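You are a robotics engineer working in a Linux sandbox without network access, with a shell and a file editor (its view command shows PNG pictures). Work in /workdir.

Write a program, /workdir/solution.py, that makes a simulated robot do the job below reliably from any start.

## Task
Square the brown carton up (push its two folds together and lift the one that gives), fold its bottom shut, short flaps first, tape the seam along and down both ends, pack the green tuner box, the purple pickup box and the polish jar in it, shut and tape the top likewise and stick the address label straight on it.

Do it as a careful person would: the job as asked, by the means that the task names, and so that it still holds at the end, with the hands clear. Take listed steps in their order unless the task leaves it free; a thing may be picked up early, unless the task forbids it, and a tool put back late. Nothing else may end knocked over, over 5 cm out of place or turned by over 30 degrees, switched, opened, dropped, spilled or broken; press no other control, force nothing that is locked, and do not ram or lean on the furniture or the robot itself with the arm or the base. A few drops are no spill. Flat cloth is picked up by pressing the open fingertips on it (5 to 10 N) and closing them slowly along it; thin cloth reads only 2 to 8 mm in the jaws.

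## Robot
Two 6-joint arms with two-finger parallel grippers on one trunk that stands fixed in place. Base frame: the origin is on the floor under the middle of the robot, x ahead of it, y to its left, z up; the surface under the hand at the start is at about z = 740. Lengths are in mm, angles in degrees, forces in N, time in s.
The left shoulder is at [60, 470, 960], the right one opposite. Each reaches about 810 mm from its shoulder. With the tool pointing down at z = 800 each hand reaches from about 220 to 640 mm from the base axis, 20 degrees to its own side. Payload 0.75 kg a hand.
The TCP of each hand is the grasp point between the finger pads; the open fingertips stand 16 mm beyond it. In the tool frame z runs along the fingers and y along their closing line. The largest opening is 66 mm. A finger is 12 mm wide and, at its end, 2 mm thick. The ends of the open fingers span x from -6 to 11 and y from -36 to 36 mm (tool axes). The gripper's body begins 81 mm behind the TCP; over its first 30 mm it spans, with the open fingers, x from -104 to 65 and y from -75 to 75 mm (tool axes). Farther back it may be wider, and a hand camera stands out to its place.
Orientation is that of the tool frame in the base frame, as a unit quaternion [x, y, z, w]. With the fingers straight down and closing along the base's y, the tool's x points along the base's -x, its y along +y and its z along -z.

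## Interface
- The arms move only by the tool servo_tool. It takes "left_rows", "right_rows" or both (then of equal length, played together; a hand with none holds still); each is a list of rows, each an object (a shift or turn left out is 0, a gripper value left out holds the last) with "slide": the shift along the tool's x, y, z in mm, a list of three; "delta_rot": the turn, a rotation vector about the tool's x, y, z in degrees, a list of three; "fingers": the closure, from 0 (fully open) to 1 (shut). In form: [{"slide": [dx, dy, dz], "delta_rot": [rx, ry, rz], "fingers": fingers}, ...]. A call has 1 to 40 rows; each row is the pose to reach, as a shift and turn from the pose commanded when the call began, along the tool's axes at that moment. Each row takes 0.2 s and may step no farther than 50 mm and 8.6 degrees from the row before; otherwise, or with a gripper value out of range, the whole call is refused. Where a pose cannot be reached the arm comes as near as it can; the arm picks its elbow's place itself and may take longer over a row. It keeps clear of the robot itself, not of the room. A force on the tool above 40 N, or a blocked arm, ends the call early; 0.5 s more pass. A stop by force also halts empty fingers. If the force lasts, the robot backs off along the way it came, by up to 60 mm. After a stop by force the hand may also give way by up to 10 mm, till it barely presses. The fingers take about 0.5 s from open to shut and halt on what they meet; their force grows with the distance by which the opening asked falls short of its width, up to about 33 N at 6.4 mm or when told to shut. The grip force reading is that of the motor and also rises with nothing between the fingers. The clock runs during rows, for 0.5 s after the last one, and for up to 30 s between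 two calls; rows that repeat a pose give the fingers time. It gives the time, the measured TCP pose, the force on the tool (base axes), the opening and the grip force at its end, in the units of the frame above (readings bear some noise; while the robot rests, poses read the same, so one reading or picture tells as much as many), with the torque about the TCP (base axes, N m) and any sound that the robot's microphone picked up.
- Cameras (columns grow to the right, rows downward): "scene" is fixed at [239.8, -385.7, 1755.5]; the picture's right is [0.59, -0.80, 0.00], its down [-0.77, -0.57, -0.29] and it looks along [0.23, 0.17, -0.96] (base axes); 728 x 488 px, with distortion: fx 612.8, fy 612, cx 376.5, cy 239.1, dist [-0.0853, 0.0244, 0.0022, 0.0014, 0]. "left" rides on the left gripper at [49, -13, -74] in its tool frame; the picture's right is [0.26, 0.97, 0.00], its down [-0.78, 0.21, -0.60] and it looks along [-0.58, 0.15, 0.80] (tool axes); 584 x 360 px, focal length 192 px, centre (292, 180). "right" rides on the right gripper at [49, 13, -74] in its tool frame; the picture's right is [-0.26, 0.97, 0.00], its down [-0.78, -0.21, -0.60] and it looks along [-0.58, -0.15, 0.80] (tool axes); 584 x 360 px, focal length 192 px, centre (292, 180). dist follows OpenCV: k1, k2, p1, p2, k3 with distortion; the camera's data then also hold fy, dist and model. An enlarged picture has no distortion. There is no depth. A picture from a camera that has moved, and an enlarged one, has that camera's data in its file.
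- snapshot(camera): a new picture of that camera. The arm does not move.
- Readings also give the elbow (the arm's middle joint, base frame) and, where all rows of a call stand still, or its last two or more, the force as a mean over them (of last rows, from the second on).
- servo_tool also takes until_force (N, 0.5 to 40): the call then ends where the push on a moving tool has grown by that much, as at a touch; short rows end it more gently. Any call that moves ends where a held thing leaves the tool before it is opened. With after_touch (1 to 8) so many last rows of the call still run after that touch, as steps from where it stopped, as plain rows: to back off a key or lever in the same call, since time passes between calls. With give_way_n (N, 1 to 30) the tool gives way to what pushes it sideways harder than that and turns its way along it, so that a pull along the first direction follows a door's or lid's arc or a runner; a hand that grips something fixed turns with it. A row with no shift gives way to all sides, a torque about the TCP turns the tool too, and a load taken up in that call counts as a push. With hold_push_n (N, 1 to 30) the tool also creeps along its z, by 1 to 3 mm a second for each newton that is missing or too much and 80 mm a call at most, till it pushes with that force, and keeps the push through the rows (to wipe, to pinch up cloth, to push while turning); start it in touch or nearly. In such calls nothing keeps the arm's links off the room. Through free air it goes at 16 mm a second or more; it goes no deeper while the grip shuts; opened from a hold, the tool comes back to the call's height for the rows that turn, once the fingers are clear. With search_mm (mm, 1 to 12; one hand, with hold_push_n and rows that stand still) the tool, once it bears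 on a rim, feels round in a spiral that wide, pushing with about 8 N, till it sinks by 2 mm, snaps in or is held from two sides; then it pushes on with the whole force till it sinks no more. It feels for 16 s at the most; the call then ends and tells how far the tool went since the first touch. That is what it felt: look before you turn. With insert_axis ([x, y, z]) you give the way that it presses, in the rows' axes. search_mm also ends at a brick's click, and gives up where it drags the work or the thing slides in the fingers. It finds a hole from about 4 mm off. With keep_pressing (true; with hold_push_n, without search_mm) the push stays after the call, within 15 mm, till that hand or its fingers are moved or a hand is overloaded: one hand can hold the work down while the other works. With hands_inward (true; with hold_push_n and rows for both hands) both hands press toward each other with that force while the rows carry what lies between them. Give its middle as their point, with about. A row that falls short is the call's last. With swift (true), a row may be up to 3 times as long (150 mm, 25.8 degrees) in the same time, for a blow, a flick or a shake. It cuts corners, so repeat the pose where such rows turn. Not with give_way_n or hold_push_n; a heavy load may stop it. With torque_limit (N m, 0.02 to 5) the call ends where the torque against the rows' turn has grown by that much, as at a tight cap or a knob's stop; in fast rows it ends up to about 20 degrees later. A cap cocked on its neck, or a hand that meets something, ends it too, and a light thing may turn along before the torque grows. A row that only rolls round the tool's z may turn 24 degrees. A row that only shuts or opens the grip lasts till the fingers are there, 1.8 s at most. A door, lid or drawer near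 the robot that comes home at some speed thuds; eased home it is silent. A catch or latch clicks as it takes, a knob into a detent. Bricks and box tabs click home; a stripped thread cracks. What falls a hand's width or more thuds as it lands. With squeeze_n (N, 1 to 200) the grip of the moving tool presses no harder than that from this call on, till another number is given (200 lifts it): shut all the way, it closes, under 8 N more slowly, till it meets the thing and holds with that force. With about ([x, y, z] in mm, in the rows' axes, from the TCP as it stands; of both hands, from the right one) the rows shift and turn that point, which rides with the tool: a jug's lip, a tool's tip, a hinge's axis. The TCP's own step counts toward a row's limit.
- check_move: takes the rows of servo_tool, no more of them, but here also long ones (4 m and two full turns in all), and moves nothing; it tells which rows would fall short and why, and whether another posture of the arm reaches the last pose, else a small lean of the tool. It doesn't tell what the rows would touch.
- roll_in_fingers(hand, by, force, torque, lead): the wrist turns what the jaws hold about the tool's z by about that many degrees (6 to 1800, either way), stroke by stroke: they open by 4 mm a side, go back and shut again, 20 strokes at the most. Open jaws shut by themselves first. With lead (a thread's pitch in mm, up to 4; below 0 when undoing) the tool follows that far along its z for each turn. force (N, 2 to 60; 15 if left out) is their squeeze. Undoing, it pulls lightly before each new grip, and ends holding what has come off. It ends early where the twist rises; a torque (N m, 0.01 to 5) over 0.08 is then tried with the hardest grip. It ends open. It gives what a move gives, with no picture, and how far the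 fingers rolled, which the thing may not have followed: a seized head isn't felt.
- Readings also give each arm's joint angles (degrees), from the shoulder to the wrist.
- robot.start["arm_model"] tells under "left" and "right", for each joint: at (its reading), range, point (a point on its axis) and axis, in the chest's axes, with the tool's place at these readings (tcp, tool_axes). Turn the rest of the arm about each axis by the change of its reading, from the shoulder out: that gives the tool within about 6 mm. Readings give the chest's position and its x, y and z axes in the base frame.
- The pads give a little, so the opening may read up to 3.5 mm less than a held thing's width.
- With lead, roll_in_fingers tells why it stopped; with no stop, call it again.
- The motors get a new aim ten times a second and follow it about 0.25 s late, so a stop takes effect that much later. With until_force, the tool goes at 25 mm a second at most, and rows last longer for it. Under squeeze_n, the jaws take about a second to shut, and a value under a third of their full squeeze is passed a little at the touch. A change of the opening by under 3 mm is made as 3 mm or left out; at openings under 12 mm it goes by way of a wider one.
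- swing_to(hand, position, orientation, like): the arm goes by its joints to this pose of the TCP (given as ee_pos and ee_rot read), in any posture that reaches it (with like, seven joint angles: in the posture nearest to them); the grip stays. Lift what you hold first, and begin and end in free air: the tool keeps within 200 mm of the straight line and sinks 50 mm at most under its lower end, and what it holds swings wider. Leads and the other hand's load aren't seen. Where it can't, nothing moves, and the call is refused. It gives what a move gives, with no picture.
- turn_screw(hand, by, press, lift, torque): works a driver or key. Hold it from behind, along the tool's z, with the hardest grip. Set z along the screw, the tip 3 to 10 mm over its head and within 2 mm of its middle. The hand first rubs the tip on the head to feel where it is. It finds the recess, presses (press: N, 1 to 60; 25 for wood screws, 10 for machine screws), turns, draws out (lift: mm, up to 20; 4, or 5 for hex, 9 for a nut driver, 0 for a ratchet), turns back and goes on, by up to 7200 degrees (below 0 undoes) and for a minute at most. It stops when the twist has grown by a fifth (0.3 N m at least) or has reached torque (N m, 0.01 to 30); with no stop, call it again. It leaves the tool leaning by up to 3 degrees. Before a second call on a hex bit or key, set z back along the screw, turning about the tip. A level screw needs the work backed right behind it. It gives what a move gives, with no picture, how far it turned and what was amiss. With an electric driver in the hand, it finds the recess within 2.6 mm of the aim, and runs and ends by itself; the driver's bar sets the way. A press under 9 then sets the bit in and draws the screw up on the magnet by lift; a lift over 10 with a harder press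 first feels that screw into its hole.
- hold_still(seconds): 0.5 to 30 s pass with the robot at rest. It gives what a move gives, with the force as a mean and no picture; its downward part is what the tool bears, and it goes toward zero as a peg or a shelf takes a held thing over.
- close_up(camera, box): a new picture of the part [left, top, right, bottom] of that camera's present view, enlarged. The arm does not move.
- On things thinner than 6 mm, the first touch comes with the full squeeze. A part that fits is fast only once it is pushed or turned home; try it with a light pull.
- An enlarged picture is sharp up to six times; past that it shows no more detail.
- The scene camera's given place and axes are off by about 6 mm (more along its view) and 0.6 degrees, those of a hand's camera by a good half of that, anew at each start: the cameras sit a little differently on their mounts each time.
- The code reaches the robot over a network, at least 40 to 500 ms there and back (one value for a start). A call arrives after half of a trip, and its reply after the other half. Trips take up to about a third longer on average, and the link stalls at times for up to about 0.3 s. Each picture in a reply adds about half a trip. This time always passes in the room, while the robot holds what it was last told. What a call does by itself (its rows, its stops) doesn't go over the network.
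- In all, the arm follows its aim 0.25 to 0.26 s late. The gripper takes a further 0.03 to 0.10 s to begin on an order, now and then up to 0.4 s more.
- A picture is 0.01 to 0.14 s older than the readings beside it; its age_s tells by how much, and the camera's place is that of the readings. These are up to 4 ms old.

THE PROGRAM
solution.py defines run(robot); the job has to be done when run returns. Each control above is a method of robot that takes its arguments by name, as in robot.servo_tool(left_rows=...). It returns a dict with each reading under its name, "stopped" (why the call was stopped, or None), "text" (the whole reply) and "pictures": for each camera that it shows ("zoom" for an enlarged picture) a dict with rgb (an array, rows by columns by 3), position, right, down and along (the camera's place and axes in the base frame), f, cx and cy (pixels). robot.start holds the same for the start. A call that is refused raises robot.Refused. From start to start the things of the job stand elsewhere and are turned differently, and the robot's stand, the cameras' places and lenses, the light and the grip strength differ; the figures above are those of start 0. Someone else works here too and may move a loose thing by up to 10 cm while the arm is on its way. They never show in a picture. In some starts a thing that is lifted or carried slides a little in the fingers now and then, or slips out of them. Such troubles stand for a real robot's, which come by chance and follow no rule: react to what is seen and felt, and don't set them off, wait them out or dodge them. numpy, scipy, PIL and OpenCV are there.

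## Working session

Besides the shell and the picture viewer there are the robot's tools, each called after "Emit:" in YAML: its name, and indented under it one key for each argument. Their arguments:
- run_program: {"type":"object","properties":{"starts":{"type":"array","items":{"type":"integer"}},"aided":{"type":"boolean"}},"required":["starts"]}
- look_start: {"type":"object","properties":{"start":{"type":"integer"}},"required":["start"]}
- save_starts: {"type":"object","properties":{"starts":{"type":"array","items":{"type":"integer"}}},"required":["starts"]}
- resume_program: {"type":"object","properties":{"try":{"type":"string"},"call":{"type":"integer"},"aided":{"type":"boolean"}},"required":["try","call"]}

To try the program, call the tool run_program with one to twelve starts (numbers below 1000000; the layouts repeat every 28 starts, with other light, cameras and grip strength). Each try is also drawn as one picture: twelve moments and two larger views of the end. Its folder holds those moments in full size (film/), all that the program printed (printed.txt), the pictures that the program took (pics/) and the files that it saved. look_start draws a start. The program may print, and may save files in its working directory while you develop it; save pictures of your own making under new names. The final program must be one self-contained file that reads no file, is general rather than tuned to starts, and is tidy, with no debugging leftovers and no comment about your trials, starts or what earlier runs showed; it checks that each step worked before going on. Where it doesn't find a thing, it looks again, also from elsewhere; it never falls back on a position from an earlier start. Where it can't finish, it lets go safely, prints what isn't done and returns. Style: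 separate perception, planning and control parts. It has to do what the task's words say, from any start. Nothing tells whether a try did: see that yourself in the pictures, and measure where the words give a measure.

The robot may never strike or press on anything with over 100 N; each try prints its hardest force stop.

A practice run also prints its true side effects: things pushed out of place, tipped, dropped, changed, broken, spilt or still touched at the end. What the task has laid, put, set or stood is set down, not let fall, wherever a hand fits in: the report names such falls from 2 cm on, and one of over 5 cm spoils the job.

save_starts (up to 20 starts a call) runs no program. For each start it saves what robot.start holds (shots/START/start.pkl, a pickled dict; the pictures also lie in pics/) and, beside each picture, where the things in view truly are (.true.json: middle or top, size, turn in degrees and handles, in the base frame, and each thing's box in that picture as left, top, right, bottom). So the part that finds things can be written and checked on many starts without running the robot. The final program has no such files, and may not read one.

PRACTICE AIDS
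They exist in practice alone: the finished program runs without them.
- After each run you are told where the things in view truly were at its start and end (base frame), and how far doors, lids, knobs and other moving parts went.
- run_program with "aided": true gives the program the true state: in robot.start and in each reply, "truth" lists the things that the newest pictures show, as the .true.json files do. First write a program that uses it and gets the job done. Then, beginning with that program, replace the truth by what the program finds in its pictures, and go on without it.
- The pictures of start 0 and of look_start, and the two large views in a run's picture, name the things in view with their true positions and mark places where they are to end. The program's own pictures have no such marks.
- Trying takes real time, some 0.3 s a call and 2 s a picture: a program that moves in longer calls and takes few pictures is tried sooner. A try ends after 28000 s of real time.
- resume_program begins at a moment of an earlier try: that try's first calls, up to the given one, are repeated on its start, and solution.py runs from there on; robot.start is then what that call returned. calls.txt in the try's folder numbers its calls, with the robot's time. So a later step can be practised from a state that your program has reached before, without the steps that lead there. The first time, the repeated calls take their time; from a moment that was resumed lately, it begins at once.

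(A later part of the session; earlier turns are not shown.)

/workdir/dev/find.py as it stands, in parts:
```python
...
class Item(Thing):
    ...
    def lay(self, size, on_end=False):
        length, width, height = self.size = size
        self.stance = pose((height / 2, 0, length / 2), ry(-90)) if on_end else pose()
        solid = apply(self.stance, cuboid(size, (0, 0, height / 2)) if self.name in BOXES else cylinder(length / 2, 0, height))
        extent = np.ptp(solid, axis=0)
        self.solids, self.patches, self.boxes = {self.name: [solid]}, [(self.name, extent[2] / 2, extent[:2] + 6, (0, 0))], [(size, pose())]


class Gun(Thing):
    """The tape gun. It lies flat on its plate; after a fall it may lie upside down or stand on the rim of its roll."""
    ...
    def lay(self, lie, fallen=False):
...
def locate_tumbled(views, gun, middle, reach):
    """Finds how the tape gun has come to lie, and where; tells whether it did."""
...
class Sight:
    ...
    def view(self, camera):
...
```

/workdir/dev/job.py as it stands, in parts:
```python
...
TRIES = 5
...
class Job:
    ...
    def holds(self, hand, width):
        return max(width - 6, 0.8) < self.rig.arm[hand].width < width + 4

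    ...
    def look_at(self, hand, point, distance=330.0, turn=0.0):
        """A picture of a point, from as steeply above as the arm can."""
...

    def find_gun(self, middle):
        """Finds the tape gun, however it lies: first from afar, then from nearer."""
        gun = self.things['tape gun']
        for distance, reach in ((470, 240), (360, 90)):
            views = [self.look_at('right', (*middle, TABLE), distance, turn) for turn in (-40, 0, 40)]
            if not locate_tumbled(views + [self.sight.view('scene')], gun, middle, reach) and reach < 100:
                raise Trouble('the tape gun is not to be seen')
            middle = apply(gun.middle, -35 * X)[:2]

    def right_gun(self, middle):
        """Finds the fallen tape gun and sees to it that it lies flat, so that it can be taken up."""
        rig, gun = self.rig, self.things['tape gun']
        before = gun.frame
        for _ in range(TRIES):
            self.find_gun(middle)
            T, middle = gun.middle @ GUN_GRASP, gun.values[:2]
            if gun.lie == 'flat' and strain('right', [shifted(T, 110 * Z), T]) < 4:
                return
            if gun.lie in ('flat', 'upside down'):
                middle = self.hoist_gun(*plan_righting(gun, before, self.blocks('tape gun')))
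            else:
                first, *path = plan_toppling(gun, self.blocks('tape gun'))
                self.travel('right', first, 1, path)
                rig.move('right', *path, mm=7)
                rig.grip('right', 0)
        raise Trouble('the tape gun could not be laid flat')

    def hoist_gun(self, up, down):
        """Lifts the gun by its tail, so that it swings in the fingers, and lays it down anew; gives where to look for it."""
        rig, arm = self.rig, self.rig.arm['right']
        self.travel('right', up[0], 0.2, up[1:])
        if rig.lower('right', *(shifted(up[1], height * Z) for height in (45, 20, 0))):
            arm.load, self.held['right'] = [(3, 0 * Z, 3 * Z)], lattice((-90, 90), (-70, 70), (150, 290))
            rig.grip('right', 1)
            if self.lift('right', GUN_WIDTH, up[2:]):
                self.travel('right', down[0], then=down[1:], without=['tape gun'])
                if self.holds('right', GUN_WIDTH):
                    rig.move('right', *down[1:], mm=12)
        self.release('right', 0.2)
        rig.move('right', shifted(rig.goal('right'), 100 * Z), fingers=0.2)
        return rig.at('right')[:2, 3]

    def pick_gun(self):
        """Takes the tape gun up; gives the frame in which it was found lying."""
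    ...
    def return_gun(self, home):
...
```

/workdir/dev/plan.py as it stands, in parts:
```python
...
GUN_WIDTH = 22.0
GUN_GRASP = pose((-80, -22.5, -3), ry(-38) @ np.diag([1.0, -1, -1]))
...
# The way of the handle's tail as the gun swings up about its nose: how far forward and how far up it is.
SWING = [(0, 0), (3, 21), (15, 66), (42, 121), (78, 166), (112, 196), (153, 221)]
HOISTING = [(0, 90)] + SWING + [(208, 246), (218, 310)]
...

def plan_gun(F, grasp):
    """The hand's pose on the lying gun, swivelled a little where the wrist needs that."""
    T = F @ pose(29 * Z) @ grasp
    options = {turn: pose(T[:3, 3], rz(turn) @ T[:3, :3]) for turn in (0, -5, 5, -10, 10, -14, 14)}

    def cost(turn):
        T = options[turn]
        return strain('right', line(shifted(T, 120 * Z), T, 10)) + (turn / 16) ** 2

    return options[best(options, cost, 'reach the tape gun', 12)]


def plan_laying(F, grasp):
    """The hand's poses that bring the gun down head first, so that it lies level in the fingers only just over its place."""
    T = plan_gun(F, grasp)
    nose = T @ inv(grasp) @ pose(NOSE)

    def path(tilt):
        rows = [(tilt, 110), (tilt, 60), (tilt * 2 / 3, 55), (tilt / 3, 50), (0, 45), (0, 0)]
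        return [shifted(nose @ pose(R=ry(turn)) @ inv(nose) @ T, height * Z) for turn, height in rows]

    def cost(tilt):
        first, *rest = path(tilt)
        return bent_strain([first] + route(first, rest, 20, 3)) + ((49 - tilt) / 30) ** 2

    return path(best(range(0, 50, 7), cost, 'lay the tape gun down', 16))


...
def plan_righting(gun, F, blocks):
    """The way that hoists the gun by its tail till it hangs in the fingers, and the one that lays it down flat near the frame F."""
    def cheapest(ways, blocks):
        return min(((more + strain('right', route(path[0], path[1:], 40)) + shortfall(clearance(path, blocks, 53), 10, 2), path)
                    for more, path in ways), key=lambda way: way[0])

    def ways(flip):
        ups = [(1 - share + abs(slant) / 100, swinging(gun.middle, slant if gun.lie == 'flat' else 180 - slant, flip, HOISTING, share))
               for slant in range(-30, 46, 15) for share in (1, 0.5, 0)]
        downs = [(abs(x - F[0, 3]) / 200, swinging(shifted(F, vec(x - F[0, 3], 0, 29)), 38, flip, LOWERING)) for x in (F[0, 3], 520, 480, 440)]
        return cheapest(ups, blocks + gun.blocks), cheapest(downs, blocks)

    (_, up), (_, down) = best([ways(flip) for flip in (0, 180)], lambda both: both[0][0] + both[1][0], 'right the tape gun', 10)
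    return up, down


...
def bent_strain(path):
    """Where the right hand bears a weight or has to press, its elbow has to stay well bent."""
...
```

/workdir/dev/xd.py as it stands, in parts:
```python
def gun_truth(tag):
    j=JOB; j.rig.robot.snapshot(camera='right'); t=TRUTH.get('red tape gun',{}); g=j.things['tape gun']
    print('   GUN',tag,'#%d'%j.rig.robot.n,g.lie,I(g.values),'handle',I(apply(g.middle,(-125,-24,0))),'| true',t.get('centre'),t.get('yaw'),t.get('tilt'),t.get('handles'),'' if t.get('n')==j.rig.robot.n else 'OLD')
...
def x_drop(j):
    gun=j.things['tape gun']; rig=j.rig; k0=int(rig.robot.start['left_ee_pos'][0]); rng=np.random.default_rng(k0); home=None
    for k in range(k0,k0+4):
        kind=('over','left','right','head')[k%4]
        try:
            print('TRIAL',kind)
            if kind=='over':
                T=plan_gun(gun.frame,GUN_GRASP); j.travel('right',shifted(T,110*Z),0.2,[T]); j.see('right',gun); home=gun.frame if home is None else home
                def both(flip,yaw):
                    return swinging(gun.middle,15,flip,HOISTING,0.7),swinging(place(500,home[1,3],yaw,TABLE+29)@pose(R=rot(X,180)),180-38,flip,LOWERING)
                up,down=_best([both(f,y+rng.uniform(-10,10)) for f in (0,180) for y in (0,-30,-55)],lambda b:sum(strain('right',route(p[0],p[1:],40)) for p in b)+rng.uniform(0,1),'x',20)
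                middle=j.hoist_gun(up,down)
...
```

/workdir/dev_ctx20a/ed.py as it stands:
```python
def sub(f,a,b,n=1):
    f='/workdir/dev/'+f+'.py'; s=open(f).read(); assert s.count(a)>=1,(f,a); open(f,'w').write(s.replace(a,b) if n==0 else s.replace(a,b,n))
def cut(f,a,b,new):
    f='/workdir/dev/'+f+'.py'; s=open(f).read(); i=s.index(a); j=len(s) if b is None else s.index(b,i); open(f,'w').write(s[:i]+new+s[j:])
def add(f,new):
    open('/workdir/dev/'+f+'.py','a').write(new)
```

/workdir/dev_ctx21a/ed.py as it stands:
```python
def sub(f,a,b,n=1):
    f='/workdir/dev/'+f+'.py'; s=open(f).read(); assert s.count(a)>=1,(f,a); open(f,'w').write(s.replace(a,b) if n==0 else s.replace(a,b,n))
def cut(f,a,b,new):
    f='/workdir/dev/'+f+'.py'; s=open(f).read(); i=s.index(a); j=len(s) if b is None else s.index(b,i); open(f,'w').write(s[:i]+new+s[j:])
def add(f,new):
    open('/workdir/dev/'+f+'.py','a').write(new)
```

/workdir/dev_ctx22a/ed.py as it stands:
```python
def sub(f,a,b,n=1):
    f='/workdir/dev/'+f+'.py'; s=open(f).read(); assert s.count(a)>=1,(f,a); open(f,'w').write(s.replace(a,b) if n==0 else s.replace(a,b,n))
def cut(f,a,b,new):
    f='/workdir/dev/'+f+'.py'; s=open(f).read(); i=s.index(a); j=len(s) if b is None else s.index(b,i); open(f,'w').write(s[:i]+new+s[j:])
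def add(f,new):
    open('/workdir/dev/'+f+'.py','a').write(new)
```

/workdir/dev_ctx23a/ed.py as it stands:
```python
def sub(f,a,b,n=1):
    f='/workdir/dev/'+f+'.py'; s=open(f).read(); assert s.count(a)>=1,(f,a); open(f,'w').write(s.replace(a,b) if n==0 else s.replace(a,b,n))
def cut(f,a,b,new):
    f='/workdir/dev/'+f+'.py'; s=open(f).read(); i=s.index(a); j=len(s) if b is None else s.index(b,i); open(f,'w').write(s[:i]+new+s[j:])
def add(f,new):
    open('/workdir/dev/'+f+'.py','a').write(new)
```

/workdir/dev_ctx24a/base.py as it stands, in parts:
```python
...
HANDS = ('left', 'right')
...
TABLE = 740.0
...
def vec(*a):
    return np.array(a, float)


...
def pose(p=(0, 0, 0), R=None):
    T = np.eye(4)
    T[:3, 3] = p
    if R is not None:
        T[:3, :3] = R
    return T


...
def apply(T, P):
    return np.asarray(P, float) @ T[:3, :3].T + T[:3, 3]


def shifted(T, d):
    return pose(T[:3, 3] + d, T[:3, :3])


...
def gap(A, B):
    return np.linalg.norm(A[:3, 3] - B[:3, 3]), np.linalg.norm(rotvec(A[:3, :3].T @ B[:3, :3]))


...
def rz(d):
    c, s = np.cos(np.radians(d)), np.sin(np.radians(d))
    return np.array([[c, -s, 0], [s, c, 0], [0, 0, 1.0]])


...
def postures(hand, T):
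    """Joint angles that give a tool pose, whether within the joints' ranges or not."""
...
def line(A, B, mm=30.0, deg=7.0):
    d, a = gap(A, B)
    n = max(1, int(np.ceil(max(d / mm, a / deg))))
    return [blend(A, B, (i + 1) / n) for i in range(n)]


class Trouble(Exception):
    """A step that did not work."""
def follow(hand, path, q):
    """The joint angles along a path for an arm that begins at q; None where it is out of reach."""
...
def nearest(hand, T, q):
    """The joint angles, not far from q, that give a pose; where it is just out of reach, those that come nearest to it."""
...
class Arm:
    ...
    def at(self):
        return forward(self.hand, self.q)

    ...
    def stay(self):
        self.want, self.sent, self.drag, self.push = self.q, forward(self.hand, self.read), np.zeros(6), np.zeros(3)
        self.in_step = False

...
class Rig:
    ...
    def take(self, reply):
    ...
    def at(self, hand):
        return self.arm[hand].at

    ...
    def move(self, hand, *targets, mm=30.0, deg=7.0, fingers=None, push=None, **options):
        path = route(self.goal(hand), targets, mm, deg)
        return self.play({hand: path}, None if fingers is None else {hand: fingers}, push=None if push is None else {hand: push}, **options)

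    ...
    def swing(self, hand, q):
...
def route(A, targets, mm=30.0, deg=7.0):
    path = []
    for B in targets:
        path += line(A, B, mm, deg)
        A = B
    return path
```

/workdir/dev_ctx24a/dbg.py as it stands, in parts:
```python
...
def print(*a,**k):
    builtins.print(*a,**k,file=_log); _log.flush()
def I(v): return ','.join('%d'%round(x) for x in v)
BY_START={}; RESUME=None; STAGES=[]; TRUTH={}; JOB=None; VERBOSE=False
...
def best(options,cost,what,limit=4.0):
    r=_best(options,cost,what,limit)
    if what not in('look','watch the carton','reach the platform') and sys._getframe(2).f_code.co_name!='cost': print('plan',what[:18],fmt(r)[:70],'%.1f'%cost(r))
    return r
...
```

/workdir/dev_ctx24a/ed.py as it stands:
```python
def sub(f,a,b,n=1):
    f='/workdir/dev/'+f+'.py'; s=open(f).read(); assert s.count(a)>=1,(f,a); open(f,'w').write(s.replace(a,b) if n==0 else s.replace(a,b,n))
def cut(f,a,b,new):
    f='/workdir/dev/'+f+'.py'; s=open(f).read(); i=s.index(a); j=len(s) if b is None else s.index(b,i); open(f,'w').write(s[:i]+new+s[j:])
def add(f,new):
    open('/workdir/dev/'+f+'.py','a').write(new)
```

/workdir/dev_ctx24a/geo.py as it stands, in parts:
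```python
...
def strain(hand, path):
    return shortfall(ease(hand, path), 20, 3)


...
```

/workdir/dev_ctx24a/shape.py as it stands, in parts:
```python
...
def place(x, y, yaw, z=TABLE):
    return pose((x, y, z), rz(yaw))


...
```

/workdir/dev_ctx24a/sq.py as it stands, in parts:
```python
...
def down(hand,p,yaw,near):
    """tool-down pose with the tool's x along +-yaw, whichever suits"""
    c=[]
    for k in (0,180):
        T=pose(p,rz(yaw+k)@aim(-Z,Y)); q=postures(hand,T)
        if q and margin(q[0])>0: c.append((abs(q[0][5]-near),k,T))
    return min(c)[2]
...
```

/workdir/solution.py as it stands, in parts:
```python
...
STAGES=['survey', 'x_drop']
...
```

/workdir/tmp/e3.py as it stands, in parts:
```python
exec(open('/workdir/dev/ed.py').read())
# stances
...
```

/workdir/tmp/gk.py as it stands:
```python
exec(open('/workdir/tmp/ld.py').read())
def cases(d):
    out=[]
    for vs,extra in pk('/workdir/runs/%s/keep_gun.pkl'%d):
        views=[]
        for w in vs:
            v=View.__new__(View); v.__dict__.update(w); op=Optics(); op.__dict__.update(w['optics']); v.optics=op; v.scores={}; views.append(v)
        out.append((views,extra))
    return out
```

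```bash
cd /workdir; python3 - <<'E'
exec(open('/workdir/dev/ed.py').read())
cut('plan','def plan_gun(F, grasp):','def plan_laying(','''def gun_grasps(F, grasp):
    """The hand's poses on the lying gun, swivelled a little each way, with what each one costs the wrist."""
    T = F @ pose(29 * Z) @ grasp
    swivelled = {turn: pose(T[:3, 3], rz(turn) @ T[:3, :3]) for turn in (0, -5, 5, -10, 10, -14, 14)}
    return [(strain('right', line(shifted(T, 120 * Z), T, 10)) + (turn / 16) ** 2, T) for turn, T in swivelled.items()]


def plan_gun(F, grasp):
    return best(gun_grasps(F, grasp), lambda option: option[0], 'reach the tape gun', 12)[1]


''')
sub('plan',"more + strain('right', route(path[0], path[1:], 40)) + shortfall","more + 2 * bent_strain(path) + shortfall")
sub('plan',"'right the tape gun', 10)","'right the tape gun', 16)")
sub('plan',"SWING = [","GUN_SPOTS = [(370, -400), (560, -650)]\nSWING = [")
cut('job','    def find_gun(self, middle):','            if gun.lie in (','''    def spot_gun(self, middle, distance, reach):
        views = [self.look_at('right', (*middle, TABLE), distance, turn) for turn in (-40, 0, 40)]
        return locate_tumbled(views + [self.sight.view('scene')], self.things['tape gun'], middle, reach)

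    def find_gun(self, middle):
        """Finds the tape gun, however it lies and wherever it has rolled: first from afar, then from nearer."""
        for spot in (middle, *GUN_SPOTS):
            if self.spot_gun(spot, 470, 240) and self.spot_gun(apply(self.things['tape gun'].middle, -35 * X)[:2], 360, 90):
                return
        raise Trouble('the tape gun is not to be seen')

    def right_gun(self, middle):
        """Finds the fallen tape gun and sees to it that it lies flat, so that it can be taken up."""
        rig, gun = self.rig, self.things['tape gun']
        before = gun.frame
        for _ in range(TRIES):
            self.find_gun(middle)
            middle = gun.values[:2]
            if gun.lie == 'flat' and min(cost for cost, _ in gun_grasps(gun.frame, GUN_GRASP)) < 12:
                return
''')
sub('job',"rig.move('right', *down[1:], mm=12)","rig.move('right', *down[1:], mm=9)")
E
sed -n '/def spot_gun/,/def hoist_gun/p' dev/job.py; sed -n 355,368p dev/plan.py; tail -25 runs/108_start269/log.txt | cut -c1-200; python3 dev/t9.py "
exec(open('/workdir/tmp/ld.py').read())
print([(s['name'],s['n']) for s in pk('/workdir/runs/108_start269/states.pkl')])
for lie,v,F in [('upside down',(510,-514,-55),(575,-501,-6)),('upside down',(509,-426,-56),(625,-416,9)),('upside down',(500,-600,30),(492,-577,12)),('flat',(500,-500,180),(492,-577,12)),('upside down',(600,-500,150),(606,-556,2))]:
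    g=Gun(); g.lay(lie); g.values=vec(*v)
    try:
        up,down=plan_righting(g,place(*F,TABLE),[]); print(lie,v,I(down[0][:3,3]),I(down[-1][:3,3]),round(bent_strain(up),1),round(bent_strain(down),1),follow('right',down,postures('right',down[0])[0])[:,2].min().round())
    except Trouble as e: print(lie,v,e)
" | cut -c1-600 | grep -v ^plan; sed -n '/^def run/,$p' dev/dbg.py
```

```text
    def spot_gun(self, middle, distance, reach):
        views = [self.look_at('right', (*middle, TABLE), distance, turn) for turn in (-40, 0, 40)]
        return locate_tumbled(views + [self.sight.view('scene')], self.things['tape gun'], middle, reach)

    def find_gun(self, middle):
        """Finds the tape gun, however it lies and wherever it has rolled: first from afar, then from nearer."""
        for spot in (middle, *GUN_SPOTS):
            if self.spot_gun(spot, 470, 240) and self.spot_gun(apply(self.things['tape gun'].middle, -35 * X)[:2], 360, 90):
                return
        raise Trouble('the tape gun is not to be seen')

    def right_gun(self, middle):
        """Finds the fallen tape gun and sees to it that it lies flat, so that it can be taken up."""
        rig, gun = self.rig, self.things['tape gun']
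        before = gun.frame
        for _ in range(TRIES):
            self.find_gun(middle)
            middle = gun.values[:2]
            if gun.lie == 'flat' and min(cost for cost, _ in gun_grasps(gun.frame, GUN_GRASP)) < 12:
                return
            if gun.lie in ('flat', 'upside down'):
                middle = self.hoist_gun(*plan_righting(gun, before, self.blocks('tape gun')))
            else:
                first, *path = plan_toppling(gun, self.blocks('tape gun'))
                self.travel('right', first, 1, path)
                rig.move('right', *path, mm=7)
                rig.grip('right', 0)
        raise Trouble('the tape gun could not be laid flat')

    def hoist_gun(self, up, down):
TAPE_OVER = [(-134, 14, -38, 6, 4), (-129, 24, -30, 5, 4), (-118, 22, -22, 5, 1), (-110, 17, -16, 5, -4), (-98, 15, -12, 4, -8)]
TAPE_MIDDLE = [(-40, 17, -12, 3, -10), (20, 17, -12, 3, -10), (19, 17, -12, 0, -10)]
TAPE_ALONG = [(45, 17, -4, 3, -10), (75, 16, 18, 3, -10), (100, 14, 42, 2, -9), (112, 13, 50, 1, -9)]
TAPE_DOWN = [(139.5, -7, 57, 0, -2), (135.5, -13, 60, -8, -3), (135.5, -30, 60, -8, -3), (135.5, -46, 56, -8, -3)]
TAPE_CUT = [(136, -47, 44, -5, -3), (138, -52, 37, -4, -3), (138, -60, 37, -4, -3), (138, -67, 37, -4, -3), (139, -74, 39, -4, -3)]
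TAPE_OFF = [(168, -15, 40), (168, 30, 40), (145, 75, 40)]

# The way of the handle's tail as the gun swings up about its nose: how far forward and how far up it is.
GUN_SPOTS = [(370, -400), (560, -650)]
SWING = [(0, 0), (3, 21), (15, 66), (42, 121), (78, 166), (112, 196), (153, 221)]
HOISTING = [(0, 90)] + SWING + [(208, 246), (218, 310)]
LOWERING = [(338, 306), (318, 263)] + SWING[::-1]


  gun #279 U-1 144,-2,-7 phi 56 lag -1,0,-4 w 22
  gun #280 U-1 137,-1,-12 phi 59 lag 2,1,-5 w 22 rip
  gun #281 U-1 134,-1,-49 phi 56 lag 2,2,2 w 22 rip
  gun #282 U-1 135,-2,-51 phi 44 lag 1,2,4 w 22 snap
plan reach the tape gun 0 0.0
plan lay the tape gun d 42 0.1
   !287 stopped in row 3 (right hand): the held thing left the tool; the commanded pose is now the measured one < travel carry return_gun lay_tape
   locate #291 tape gun False 127,1,16
   locate #292 tape gun False 127,1,16
   locate #294 tape gun False 127,1,16
   locate #295 tape gun False 127,1,16
  LOST tape gun 516,-606,1006
plan reach the tape gun -10 1.3
   locate #299 tape gun False 11,-36,-25
   locate #301 tape gun False 11,-36,-25
   locate #302 tape gun False 11,-36,-25
   locate #304 tape gun False 11,-36,-25
   locate #305 tape gun False 11,-36,-25
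   locate #307 tape gun False 11,-36,-25
   locate #308 tape gun False 11,-36,-25
   locate #310 tape gun False 11,-36,-25
   locate #311 tape gun False 11,-36,-25
FAILED tape #311 Trouble('the tape gun is not to be seen') look_for:1793 < see:1806 < pick_gun:2359 < return_gun:2392 < lay_tape:2530
     ~ end C 295,-225,876 y-64.0 t90; wall 91; Blrfb 90,-,90,90; Tlrfb 0,-,0,1
[end] #312 t=524 | L 411,-130,996 lag 2,0,-9 F 0,-1,0 w 0 q 46,54,34,55,64,-71 | R 332,-602,1155 lag 0,0,2 F -8,5,-10 w 53
[('survey', 30), ('x_draw', 31), ('clear_table', 71), ('square_up', 137), ('stand_up', 154), ('close_flaps', 241)]
upside down (510, -514, -55) 695,-543,1075 358,-508,769 0.3 99.0 43.0
upside down (509, -426, -56) 700,-412,1075 366,-465,769 2.8 99.0 40.0
upside down (500, -600, 30) 671,-563,1075 340,-634,769 1.0 0.6 49.0
flat (500, -500, 180) 671,-563,1075 340,-634,769 0.1 0.6 49.0
upside down (600, -500, 150) 699,-574,1075 361,-586,769 2.9 3.1 35.0
def run(robot):
    j=restore(robot,pickle.loads(base64.b64decode(RESUME)) if RESUME else None)
    for name in BY_START.get(tuple(robot.start['left_ee_pos']),STAGES):
        t=time.process_time()
        try: (globals()[name](j) if name.startswith('x_') else getattr(j,name)())
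        except Exception as e:
            print('FAILED',name,'#%d'%j.rig.robot.n,repr(e),' < '.join('%s:%d'%(f.name,f.lineno) for f in traceback.extract_tb(e.__traceback__)[::-1][:5])); truth('end'); show('end')
            builtins.print('FAILED',name,repr(e))
            if type(robot).__name__=='Mock': raise
            return
        if name=='survey': print('  err',' '.join('%s %s'%(k[:5],err(t)) for k,t in j.things.items() if 'carton' not in k),'carton',true_carton(),'|',j.rig.arm['left'].offset,j.rig.arm['right'].offset)
        truth('%s done #%d t=%.0f cpu %.0f:'%(name,j.rig.robot.n+1,j.rig.reply['t'],time.process_time()-t)); dump(name)
_moves=open('moves.pkl','wb'); _drive=Rig.drive
def _d(self,joints,*a,**k):
    r=_drive(self,joints,*a,**k)
    for h in joints:
        A=self.arm[h]
        if not r['stopped']: pickle.dump(dict(h=h,want=A.want,drag=A.drag,q=A.q,read=A.read,cmd=A.order(A.want,A.drag,A.push),push=A.push,F=A.force,w=A.width,n=self.robot.n,step=joints[h][-1]-joints[h][-2] if len(joints[h])>1 else 0*A.want),_moves); _moves.flush()
    return r
Rig.drive=_d

def true_carton():
    t=TRUTH.get('brown carton'); c=JOB.carton
    if t is None or t['n']<JOB.rig.robot.n-4: return '?'
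    p=np.array(t['centre'],float); yaw=t['yaw']+90
    w=TRUTH.get('right wall') or TRUTH.get('left wall'); a=w['now']
    if c.z!=Carton.LYING: p=p+rz(yaw)@vec(88.5*np.sin(np.radians(a)),-85*np.cos(np.radians(a)),0)*(1 if c.z==Carton.BOTTOM_UP else -1)
    return I([*(c.values[:2]-p[:2]),wrapped(c.values[2]-yaw,180),c.values[3]-a])
_fit_carton=fit_carton; LAST=[]
def fit_carton(*a,**k):
    r=_fit_carton(*a,**k); LAST.append('%.2f'%r[1]); return r
_see=Job.see_carton
def see(self,*a,**k):
    LAST.clear()
    try: return _see(self,*a,**k)
    finally: print('   see #%d'%self.rig.robot.n,*LAST,I(self.carton.values),'err',true_carton())
Job.see_carton=see

def keep(name,views,*extra):
    with open('keep_%s.pkl'%name,'ab') as f: pickle.dump(([{k:(v.__dict__ if k=='optics' else v) for k,v in w.__dict__.items() if k not in('scores','tones')} for w in views],extra),f)
AIDED=lambda: bool(TRUTH)
def wrap(name,after,cls=Job):
    f=getattr(cls,name)
    def g(self,*a,**k):
        r=f(self,*a,**k); after(self,r,*a); return r
    setattr(cls,name,g)
def fmt(x):
    if isinstance(x,(tuple,list)): return '('+' '.join(fmt(v) for v in x)+')'
    if isinstance(x,dict): return fmt(list(x.values()))
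    if isinstance(x,np.ndarray): return I(x[:3,3]) if x.shape==(4,4) else I(x.ravel()[:8])
    return '%.3g'%x if isinstance(x,(float,int)) else str(x)
_best=best
def best(options,cost,what,limit=4.0):
    r=_best(options,cost,what,limit)
    if what not in('look','watch the carton','reach the platform') and sys._getframe(2).f_code.co_name!='cost': print('plan',what[:18],fmt(r)[:70],'%.1f'%cost(r))
    return r
_nearest=nearest
def nearest(hand,T,q):
    r=_nearest(hand,T,q); d=gap(forward(hand,r),T)
    if d[0]>3 or d[1]>2: print('   nearest',hand,I(d),I(r))
    return r
for _n,_h in dict(lift_fold=(),bend_corners=('right',),pull_square=(),fold_right=('right',),pin_right=('right',),fold_left=('left',),hand_over=(),fold_long=('left',),steady=('left',),take_gun=('right',)).items():
    wrap(_n,lambda j,r,*a,n=_n,h=_h:(show(n,*h),AIDED() and truth()))
wrap('ease_off',lambda j,r,h:print('   ease',I(j.rig.arm[h].lag),'%.0f'%-j.rig.arm[h].push[2]))
wrap('bend_back',lambda j,r,*a:show('bend_back','left'))
wrap('take_over',lambda j,r,*a:show('take_over','right'))
wrap('put',lambda j,r,h,*a:show('put',h))
wrap('press_down',lambda j,r,h,*a:print('   press',h[0],I(j.rig.arm[h].lag),'%.0f'%-j.rig.arm[h].push[2]))
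wrap('follow_carton',lambda j,r,*a:(print('   follow #%d'%j.rig.robot.n,*LAST[-1:],I(j.carton.values),'err',true_carton())))
def show_gun(j,r,U,*a):
    rig=j.rig; A=rig.arm['right']; g=inv(U)@A.at@inv(j.on_gun)
    print('  gun #%d U%s %s phi %.0f lag %s w %.0f'%(rig.robot.n,I([(U-j.carton.seam)[:3,3]@U[:3,0]]),I(apply(g,ROLLER)),np.degrees(np.arctan2(-g[0,0],-g[2,0])),I(A.lag@U[:3,:3]),A.width),*re.findall('rip|snap',''.join(re.findall('heard:.*',rig.reply['text']))))
wrap('roll',show_gun)
_fit_gun=fit_gun
def fit_gun(views,hand,grasp):
    r=_fit_gun(views,hand,grasp); D=r[0]@inv(grasp); D=inv(r[0])@grasp; print('   gunfit',I(D[:3,3]),I(rotvec(D[:3,:3])),'%.2f'%r[1]); return r
_whole=tape_is_whole
def tape_is_whole(views,c):
    U=c.seam; r=_whole(views,c); J=lambda v:I(np.nan_to_num(100*v,nan=-99))
    print('  TAPE',r,*['%s %s'%(n,J(tape_shown(views,apply(U,lattice((k*123.5,),(0,),np.arange(-4,-70,-8))),U[:3,1],k*U[:3,0]))) for n,k in(('R',-1),('L',1))],'T min',J(tape_shown(views,apply(U,lattice(np.linspace(-114,114,13),(0,),(5.75,))),U[:3,1],Z).min(keepdims=True)))
    keep('tape',views,c.values,c.z)
    if type(JOB.rig.robot._r).__name__!='Mock': zoom(apply(U,(125,0,-20)),90,'left'); zoom(apply(U,(-125,0,-20)),90,'right')
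    return r

wrap('see_label',lambda j,r,F:print('   label #%d'%j.rig.robot.n,I(r[0]),'%.2f'%r[1],'at',I(F[:3,3]),'%.0f'%heading(F[:,0]),*[TRUTH.get('address label',{}).get(k) for k in('centre','yaw','tilt')]))
wrap('label',lambda j,r:type(j.rig.robot._r).__name__!='Mock' and zoom(j.carton.seam[:3,3],130))
wrap('carry',lambda j,r,*a:r or print('  LOST',a[1].name,I(j.lost)))
wrap('lower',lambda g,r,*a:r or show('BLOCKED',a[0]),Rig)
_fallen=locate_fallen
def locate_fallen(views,box):
    _fallen(views,box); print('   fallen',box.name,box.size,'on end' if box.stance[2,0]>0.5 else '',err(box))
```

```bash
cd /workdir; python3 - <<'E'
exec(open('/workdir/dev/ed.py').read())
sub('plan',"GUN_SPOTS = [(370, -400), (560, -650)]\n","")
sub('plan',"# The way of the handle's tail as","# Where else to look for a tape gun that has rolled away.\nGUN_SPOTS = [(370, -400), (560, -650)]\n\n# The way of the handle's tail as")
E
./all.sh; cat > tmp/tr.py <<'E'
for lie,v,F in [('upside down',(510,-514,-55),(575,-501,-6)),('upside down',(509,-426,-56),(625,-416,9)),('upside down',(500,-600,30),(492,-577,12)),('flat',(500,-500,180),(492,-577,12)),('upside down',(600,-500,150),(606,-556,2)),('upside down',(600,-500,0),(560,-520,10)),('upside down',(500,-520,0),(582,-515,19))]:
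    g=Gun(); g.lay(lie); g.values=vec(*v)
    try:
        up,down=plan_righting(g,place(*F,TABLE),[]); print(lie,v,I(down[0][:3,3]),I(down[-1][:3,3]),round(bent_strain(up),1),round(bent_strain(down),1),follow('right',down,postures('right',down[0])[0])[:,2].min().round())
    except Trouble as e: print(lie,v,e)
E
python3 dev/t9.py "exec(open('/workdir/tmp/tr.py').read())" | cut -c1-200 | grep -v ^plan; grep -n "^def restore" -A22 dev/dbg.py;  grep -n "^def dump" -A10 dev/dbg.py; sed -n 283,292p runs/108_start269/calls.txt; grep -n "def lay_tape" -A42 dev/job.py
```

```text
upside down (510, -514, -55) no way to right the tape gun
upside down (509, -426, -56) no way to right the tape gun
upside down (500, -600, 30) 659,-563,1075 328,-634,769 0.0 0.3 54.0
flat (500, -500, 180) 659,-563,1075 328,-634,769 0.0 0.3 54.0
upside down (600, -500, 150) 659,-574,1075 321,-586,769 2.9 1.2 57.0
upside down (600, -500, 0) 699,-513,1075 367,-571,769 0.2 2.1 38.0
upside down (500, -520, 0) 656,-480,1075 337,-590,769 0.0 0.2 59.0
76:def restore(robot,st):
77-    global JOB
78-    JOB=j=Job(Proxy(robot))
79-    if st:
80-        for h in HANDS: j.rig.arm[h].__dict__.update(st['arms'][h])
81-        j.sight.optics.__dict__.update(st['optics']); j.__dict__.update(thaw(st['job'])); TRUTH.update(st['truth']); j.rig.robot.n=st['n']
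82-        for k,(v,z) in st['things'].items(): j.things[k].values,j.things[k].z=v,z
83-    return j
84-def run(robot):
85-    j=restore(robot,pickle.loads(base64.b64decode(RESUME)) if RESUME else None)
86-    for name in BY_START.get(tuple(robot.start['left_ee_pos']),STAGES):
87-        t=time.process_time()
88-        try: (globals()[name](j) if name.startswith('x_') else getattr(j,name)())
89-        except Exception as e:
90-            print('FAILED',name,'#%d'%j.rig.robot.n,repr(e),' < '.join('%s:%d'%(f.name,f.lineno) for f in traceback.extract_tb(e.__traceback__)[::-1][:5])); truth('end'); show('end')
91-            builtins.print('FAILED',name,repr(e))
92-            if type(robot).__name__=='Mock': raise
93-            return
94-        if name=='survey': print('  err',' '.join('%s %s'%(k[:5],err(t)) for k,t in j.things.items() if 'carton' not in k),'carton',true_carton(),'|',j.rig.arm['left'].offset,j.rig.arm['right'].offset)
95-        truth('%s done #%d t=%.0f cpu %.0f:'%(name,j.rig.robot.n+1,j.rig.reply['t'],time.process_time()-t)); dump(name)
96-_moves=open('moves.pkl','wb'); _drive=Rig.drive
97-def _d(self,joints,*a,**k):
98-    r=_drive(self,joints,*a,**k)
60:def dump(name):
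61-    j=JOB; d={k:v for k,v in j.__dict__.items() if k not in('rig','sight','things','views')}
62-    import io
63-    st=dict(name=name,n=j.rig.robot.n,arms={h:a.__dict__ for h,a in j.rig.arm.items()},optics=j.sight.optics.__dict__,things={k:(t.values,t.z) for k,t in j.things.items()},job=freeze(d),truth=TRUTH)
64-    pickle.dump(st,_states); _states.flush()
65-def freeze(x):
66-    if isinstance(x,dict): return {k:freeze(v) for k,v in x.items()}
67-    if isinstance(x,list): return [freeze(v) for v in x]
68-    if type(x).__name__ in('Block','Carton'): return ('obj',type(x).__name__,x.__dict__)
69-    return x
70-def thaw(x):
283 467.4 s servo_tool
284 469.6 s servo_tool
285 470.7 s servo_tool
286 479.8 s servo_tool
287 481.5 s servo_tool
288 482.7 s servo_tool
289 488.9 s servo_tool
290 489.8 s swing_to
291 489.8 s snapshot
292 490.0 s snapshot
865:    def lay_tape(self):
866-        """Draws a strip from the right end wall to the left one. The left hand stays on the seam till the tape holds it."""
867-        rig, U = self.rig, self.carton.seam
868-        steadying = plan_steadying(self.carton, self.blocks('carton'))
869-        if 'left' not in self.busy:
870-            self.hold_seam()
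871-        home = self.take_gun(U)
872-        self.see_gun(U)
873-        self.climb_on(self.start_tape(U))
874-        self.steady(*steadying)
875-        self.roll(U, TAPE_ALONG[:1])
876-        self.follow_carton(apply(rig.at('right') @ inv(self.on_gun), ROLL), apply(rig.at('right') @ inv(self.on_gun), STRIP))
877-        self.end_tape(self.climb_off(self.carton.seam))
878-        self.busy.remove('left')
879-        rig.move('left', shifted(rig.goal('left'), 50 * Z), push=0 * Z)
880-        try:
881-            self.return_gun(home)
882-        except Trouble as trouble:
883-            self.flaws.append('putting the tape gun back (%s)' % trouble)
884-            self.let_go()
885-
886-    def tape(self):
887-        """Tapes the seam, till the cameras see the tape all along it and down both ends."""
888-        self.watch('right')
889-        self.see_carton()
890-        for _ in range(3):
891-            self.lay_tape()
892-            for hand in HANDS:
893-                self.face(hand, heading(-SIDE[hand] * self.carton.seam[:3, 0]), 32)
894-            self.see_carton(1.0)
895-            if tape_is_whole(self.views, self.carton):
896-                return
897-            self.slide_back()
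898-        self.flaws.append('the tape was not seen all along a seam and down both of its ends')
899-
900-    def turn_over(self):
901-        """Takes the carton between both hands, rolls it over and sets it down on its bottom."""
902-        rig = self.rig
903-        for _ in range(TRIES):
904-            spot, rows, grasps = plan_turning(self.carton, self.blocks('carton'))
905-            for hand in HANDS:
906-                path = carrying_path(rows, hand, *grasps[hand])
907-                self.travel(hand, path[0], 0, path[1:])
```

```bash
cd /workdir; python3 - <<'E'
exec(open('/workdir/dev/ed.py').read())
sub('plan',"more + 2 * bent_strain(path) + shortfall","more + strain('right', route(path[0], path[1:], 40)) + shortfall")
sub('plan',"'right the tape gun', 16)","'right the tape gun', 12)")
sub('job',"""                if self.holds('right', GUN_WIDTH):
                    rig.move('right', *down[1:], mm=9)
""","""                for _ in range(TRIES):
                    onward = [T for T in down[1:-1] if T[2, 3] < rig.at('right')[2, 3]] + down[-1:]
                    if not self.holds('right', GUN_WIDTH) or not rig.move('right', *onward, mm=9)['stopped']:
                        break
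""")
E
sed -n '/^class Arm/,/def play/p' dev/base.py; sed -n '/    def swing/,/    def lower/p' dev/base.py; grep -n "def let_go" -A22 dev/job.py; grep -n "GUN\|tape  " runs/108_start269/log.txt | head
```

```text
class Arm:
    """One arm: where it truly is, where it is wanted, and the order that makes up for offsets, sag and friction."""

    def __init__(self, hand):
        self.hand = hand
        self.offset = np.zeros(6)
        self.bias = np.zeros(6)
        self.drag = np.zeros(6)
        self.push, self.point, self.load = np.zeros(3), vec(0, 0, 16), []
        self.read = self.want = self.sent = None
        self.in_step = False

    @property
    def q(self):
        return self.read + self.offset

    @property
    def at(self):
        return forward(self.hand, self.q)

    @property
    def goal(self):
        return forward(self.hand, self.want)

    @property
    def lag(self):
        return self.goal[:3, 3] - self.at[:3, 3]

    def stay(self):
        self.want, self.sent, self.drag, self.push = self.q, forward(self.hand, self.read), np.zeros(6), np.zeros(3)
        self.in_step = False

    def order(self, q, drag, push):
        weight = torques(self.hand, q, WEIGHTS)
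        sag = vec(0, 0.17, -0.1, 0, 0, 0) - vec(0, 0.25, 0, 0.79, 1.0, 0) * weight
        friction = vec(0.2, 0.56 + 0.07 * abs(weight[1]), 0.4, 0.23, 0.24, 0.2)
        effort = torques(self.hand, q, [(3, self.point, push)] + self.load) / STIFFNESS
        return np.clip(q - self.offset + sag + effort + self.bias + drag * friction, LOW + 0.3, HIGH - 0.3)

    def orders(self, qs, pushes):
        want, drag, out = self.want, self.drag, []
        for q, push in zip(qs, pushes):
            drag = np.clip(drag + (q - want) / 0.25, -1, 1)
            want = q
            out.append((want, drag, push, forward(self.hand, self.order(q, drag, push))))
        return out


class Rig:
    """The two arms, driven by true poses."""

    def __init__(self, robot):
        self.robot = robot
        self.arm = {h: Arm(h) for h in HANDS}
        self.take(robot.start)
        for arm in self.arm.values():
            arm.stay()

    def take(self, reply):
        short = re.search(r'.*out of reach.*', reply['text'])
        self.reply = reply = dict(reply, stopped=reply.get('stopped') or (short and short.group()))
        for h, arm in self.arm.items():
            arm.read = refined(h, np.delete(np.array(reply[h + '_joint angles'], float), 2), reply[h + '_ee_pos'])
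            arm.force = np.array(reply.get(h + '_mean force', reply[h + '_force']), float)
            arm.width = reply[h + '_grip_width']
        return reply

    def goal(self, hand):
        return self.arm[hand].goal

    def at(self, hand):
        return self.arm[hand].at

    def play(self, paths, fingers=None, **options):
    def swing(self, hand, q):
        arm = self.arm[hand]
        drag = np.clip((q - arm.q) / 0.25, -1, 1)
        order = arm.order(q, drag, np.zeros(3))
        T = forward(hand, order)
        try:
            reply = self.take(self.robot.swing_to(hand=hand, position=T[:3, 3].tolist(), like=np.insert(order, 2, 0.0).tolist(),
                                                  orientation=Rotation.from_matrix(T[:3, :3]).as_quat().tolist()))
        except self.robot.Refused:
            return arm.stay()
        arm.want, arm.drag, arm.push, arm.sent, arm.in_step = q, drag, np.zeros(3), T, True
        if reply['stopped']:
            arm.stay()

    def lower(self, hand, *targets, mm=15.0):
1042:    def let_go(self):
1043-        """Puts what is held back where it was taken, opens the hands and lifts them clear."""
1044-        for hand, T in self.taken.items():
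1045-            if T is None:
1046-                self.rig.grip(hand, 0.3, push={hand: 0 * Z}, loose=True)
1047-            self.rig.move(hand, shifted(self.rig.goal(hand), 100 * Z), mm=12, push=0 * Z, loose=True)
1048-        self.busy = []
1049-        for hand, T in self.taken.items():
1050-            if T is not None:
1051-                self.travel(hand, shifted(T, 90 * Z), then=[T])
1052-                self.put(hand, T)
1:  err tape  -3,2,1 label -2,2,-1 leafl ? green -3,4,-1 purpl -4,3,0 polis -2,2,0 carton -3,2,0,0 | [ 0.7  0.2 -0.  -2.1  0.6  0.1] [ 0.8  0.1 -0.2 -1.4  1.6 -0.9]
```

```bash
cd /workdir; python3 - <<'E'
exec(open('/workdir/dev/ed.py').read())
sub('dbg',"if RESUME else None)","if RESUME and robot.start['t']>1 else None)")
sub('dbg',"BY_START.get(tuple(robot.start['left_ee_pos']),STAGES)","(BY_START.get(tuple(robot.start['left_ee_pos']),STAGES) if robot.start['t']<1 or 'x_right' not in globals() else ['x_right'])")
sub('xd',"for k in range(k0,k0+4):\n        kind=('over','left','right','head')[k%4]","for kind in ('head','over','head',('left','right')[k0%2]):")
open('/workdir/dev/xd.py','a').write('''
def x_right(j):
    rig=j.rig; rig.take(rig.robot.start); j.busy=[]; gun=j.things['tape gun']; home=gun.frame
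    for h in HANDS:
        A=rig.arm[h]; A.stay(); A.bias[:]=0; A.load=[]; rig.swing(h,nearest(h,shifted(A.at,20*Z),A.q))
    j.right_gun(vec(516,-606)); gun_truth('RIGHTED'); j.pick_gun(); j.return_gun(home); gun_truth('HOME '+I(gap(gun.frame,home)))
''')
E
./mk.py survey,x_drop xd @108_269:close_flaps
```

```text
resume /workdir/runs/108_start269 state n 241 first call 1 3.2 s servo_tool
```

Emit:
resume_program:
  try: "108_start269"
  call: 311
  aided: true

```text
start 269: the program ran to its end; ended at 579 s after 35 calls; force stops 0; side effects: pc pickup is still touched; pc tuners is still touched; pc polish is still touched; picture: runs/111_start269/film.png
truly, at the start (base frame, mm): brown carton middle [484.0, -185.0, 742.0], turned -91.0 degrees; green tuner box middle [493.0, 34.0, 757.0], turned -144.0 degrees; brown carton inside top [440.0, -184.0, 828.0], turned -91.0 degrees; purple pickup box middle [368.0, 47.0, 759.0], turned 74.0 degrees; polish jar middle [376.0, 154.0, 761.0], turned -52.0 degrees; address label middle [585.0, 106.0, 815.0], turned -91.0 degrees; brown carton back bottom flap middle [387.0, -353.0, 752.0], turned to 0.0 degrees (shut 90.0, open 0.0); brown carton back wall middle [481.0, -354.0, 752.0], turned to 178.0 degrees (shut 90.0, open 0.0); brown carton right bottom flap middle [391.0, -388.0, 745.0], turned to -0.0 degrees (shut 90.0, open 0.0); brown carton front bottom flap middle [391.0, -183.0, 742.0], turned to 0.0 degrees (shut 90.0, open 0.0); brown carton left bottom flap middle [395.0, -148.0, 749.0], turned to 0.0 degrees (shut 90.0, open 0.0); brown carton back top flap middle [575.0, -356.0, 752.0], turned to 0.0 degrees (shut 90.0, open 0.0); brown carton left wall middle [485.0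, -149.0, 749.0], turned to 2.0 degrees (shut 90.0, open 0.0); brown carton front top flap middle [578.0, -186.0, 742.0], turned to 0.0 degrees (shut 90.0, open 0.0); brown carton left top flap middle [575.0, -151.0, 749.0], turned to 0.0 degrees (shut 90.0, open 0.0); red tape gun middle [487.0, -597.0, 769.0], turned 7.0 degrees
truly, at the end (base frame, mm): brown carton middle [295.0, -225.0, 876.0], turned -64.0 degrees; green tuner box middle [11.0, 79.0, 850.0], turned 3.0 degrees; brown carton inside top [373.0, -187.0, 921.0], turned -64.0 degrees; purple pickup box middle [8.0, -83.0, 852.0], turned 0.0 degrees; polish jar middle [9.0, -3.0, 854.0], turned -69.0 degrees; address label middle [585.0, 106.0, 815.0], turned -91.0 degrees; brown carton back bottom flap middle [410.0, -163.0, 927.0], turned to 90.3 degrees (shut 90.0, open 0.0); brown carton left bottom flap middle [339.0, -113.0, 923.0], turned to 90.0 degrees (shut 90.0, open 0.0); brown carton back wall middle [448.0, -144.0, 876.0], turned to 88.2 degrees (shut 90.0, open 0.0); brown carton front bottom flap middle [333.0, -206.0, 927.0], turned to 90.2 degrees (shut 90.0, open 0.0); brown carton right bottom flap middle [404.0, -256.0, 923.0], turned to 90.0 degrees (shut 90.0, open 0.0); brown carton left wall middle [319.0, -75.0, 876.0], turned to 91.8 degrees (shut 90.0, open 0.0); brown carton right wall middle [425.0, -294.0, 876.0], turned to 91.8 degrees (shut 90.0, open 0.0); brown carton back top flap middle [447.0, -145.0, 783.0], turned to 1.9 degrees (shut 90.0, open 0.0); brown carton left top flap middle [319.0, -75.0, 787.0], turned to 0.8 degrees (shut 90.0, open 0.0); brown carton front top flap middle [294.0, -225.0, 783.0], turned to -0.4 degrees (shut 90.0, open 0.0)
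truly, parts that move: brown carton back bottom flap turns from 90 (shut) to 0 (open) degrees: 0 at the start, -2.2 to 90.3 on the way, 90.3 at the end; brown carton back wall turns from 90 (shut) to 0 (open) degrees: 178 at the start, 45 to 178 on the way, 88.2 at the end; brown carton right bottom flap turns from 90 (shut) to 0 (open) degrees: -0 at the start, -2.6 to 113.9 on the way, 90 at the end; brown carton front bottom flap turns from 90 (shut) to 0 (open) degrees: 0 at the start, -0.9 to 90.3 on the way, 90.2 at the end; brown carton left bottom flap turns from 90 (shut) to 0 (open) degrees: 0 at the start, 0 to 110.5 on the way, 90 at the end; brown carton back top flap turns from 90 (shut) to 0 (open) degrees: 0 at the start, -0.8 to 3.2 on the way, 1.9 at the end; brown carton left wall turns from 90 (shut) to 0 (open) degrees: 2 at the start, 2 to 135 on the way, 91.8 at the end; brown carton front top flap turns from 90 (shut) to 0 (open) degrees: 0 at the start, -1.7 to 12.2 on the way, -0.4 at the end
FAILED x_right Trouble('the tape gun is not to be seen')
```

```bash
cd /workdir; cut -c1-220 runs/111_start269/log.txt; python3 dev/t9.py "
exec(open('/workdir/tmp/gk.py').read())
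c=cases('111_start269')
ims=[v.rgb for k in c[:3] for v in k[0][:3]]
Image.fromarray(np.vstack([np.hstack(ims[i:i+3]) for i in range(0,len(ims),3)])).save('/workdir/tmp/m.jpg')
Image.fromarray(c[0][0][3].rgb).save('/workdir/tmp/s.jpg')
"
```

```text
   tumbled False cpu 1
   GUN seen #251 flat 519,-583,8 handle 398,-624,769 | true [359.0, -587.0, 781.0] -8.0 90 [[273.0, -576.0, 743.0]] OLD
   tumbled True roller up:654 cpu 1
   GUN seen #259 roller up 390,-593,-12 handle 267,-566,773 | true [359.0, -587.0, 781.0] -8.0 90 [[273.0, -576.0, 743.0]] OLD
   tumbled False cpu 1
   GUN seen #267 roller up 390,-593,-12 handle 267,-566,773 | true [359.0, -587.0, 781.0] -8.0 90 [[273.0, -576.0, 743.0]] 
   tumbled False cpu 1
   GUN seen #275 roller up 390,-593,-12 handle 267,-566,773 | true [359.0, -587.0, 781.0] -8.0 90 [[273.0, -576.0, 743.0]] OLD
FAILED x_right #275 Trouble('the tape gun is not to be seen') find_gun:2444 < right_gun:2451 < x_right:3062 < run:2919
     ~ end C 295,-225,876 y-64.0 t90; wall 91; Blrfb 90,90,90,90; Tlrfb 0,-,0,1
[end] #276 t=578 | L 411,-131,1015 lag 0,0,1 F -2,2,0 w 0 q 46,55,27,53,67,-66 | R 427,-711,1085 lag 1,-1,0 F -9,9,-8 w 53
```

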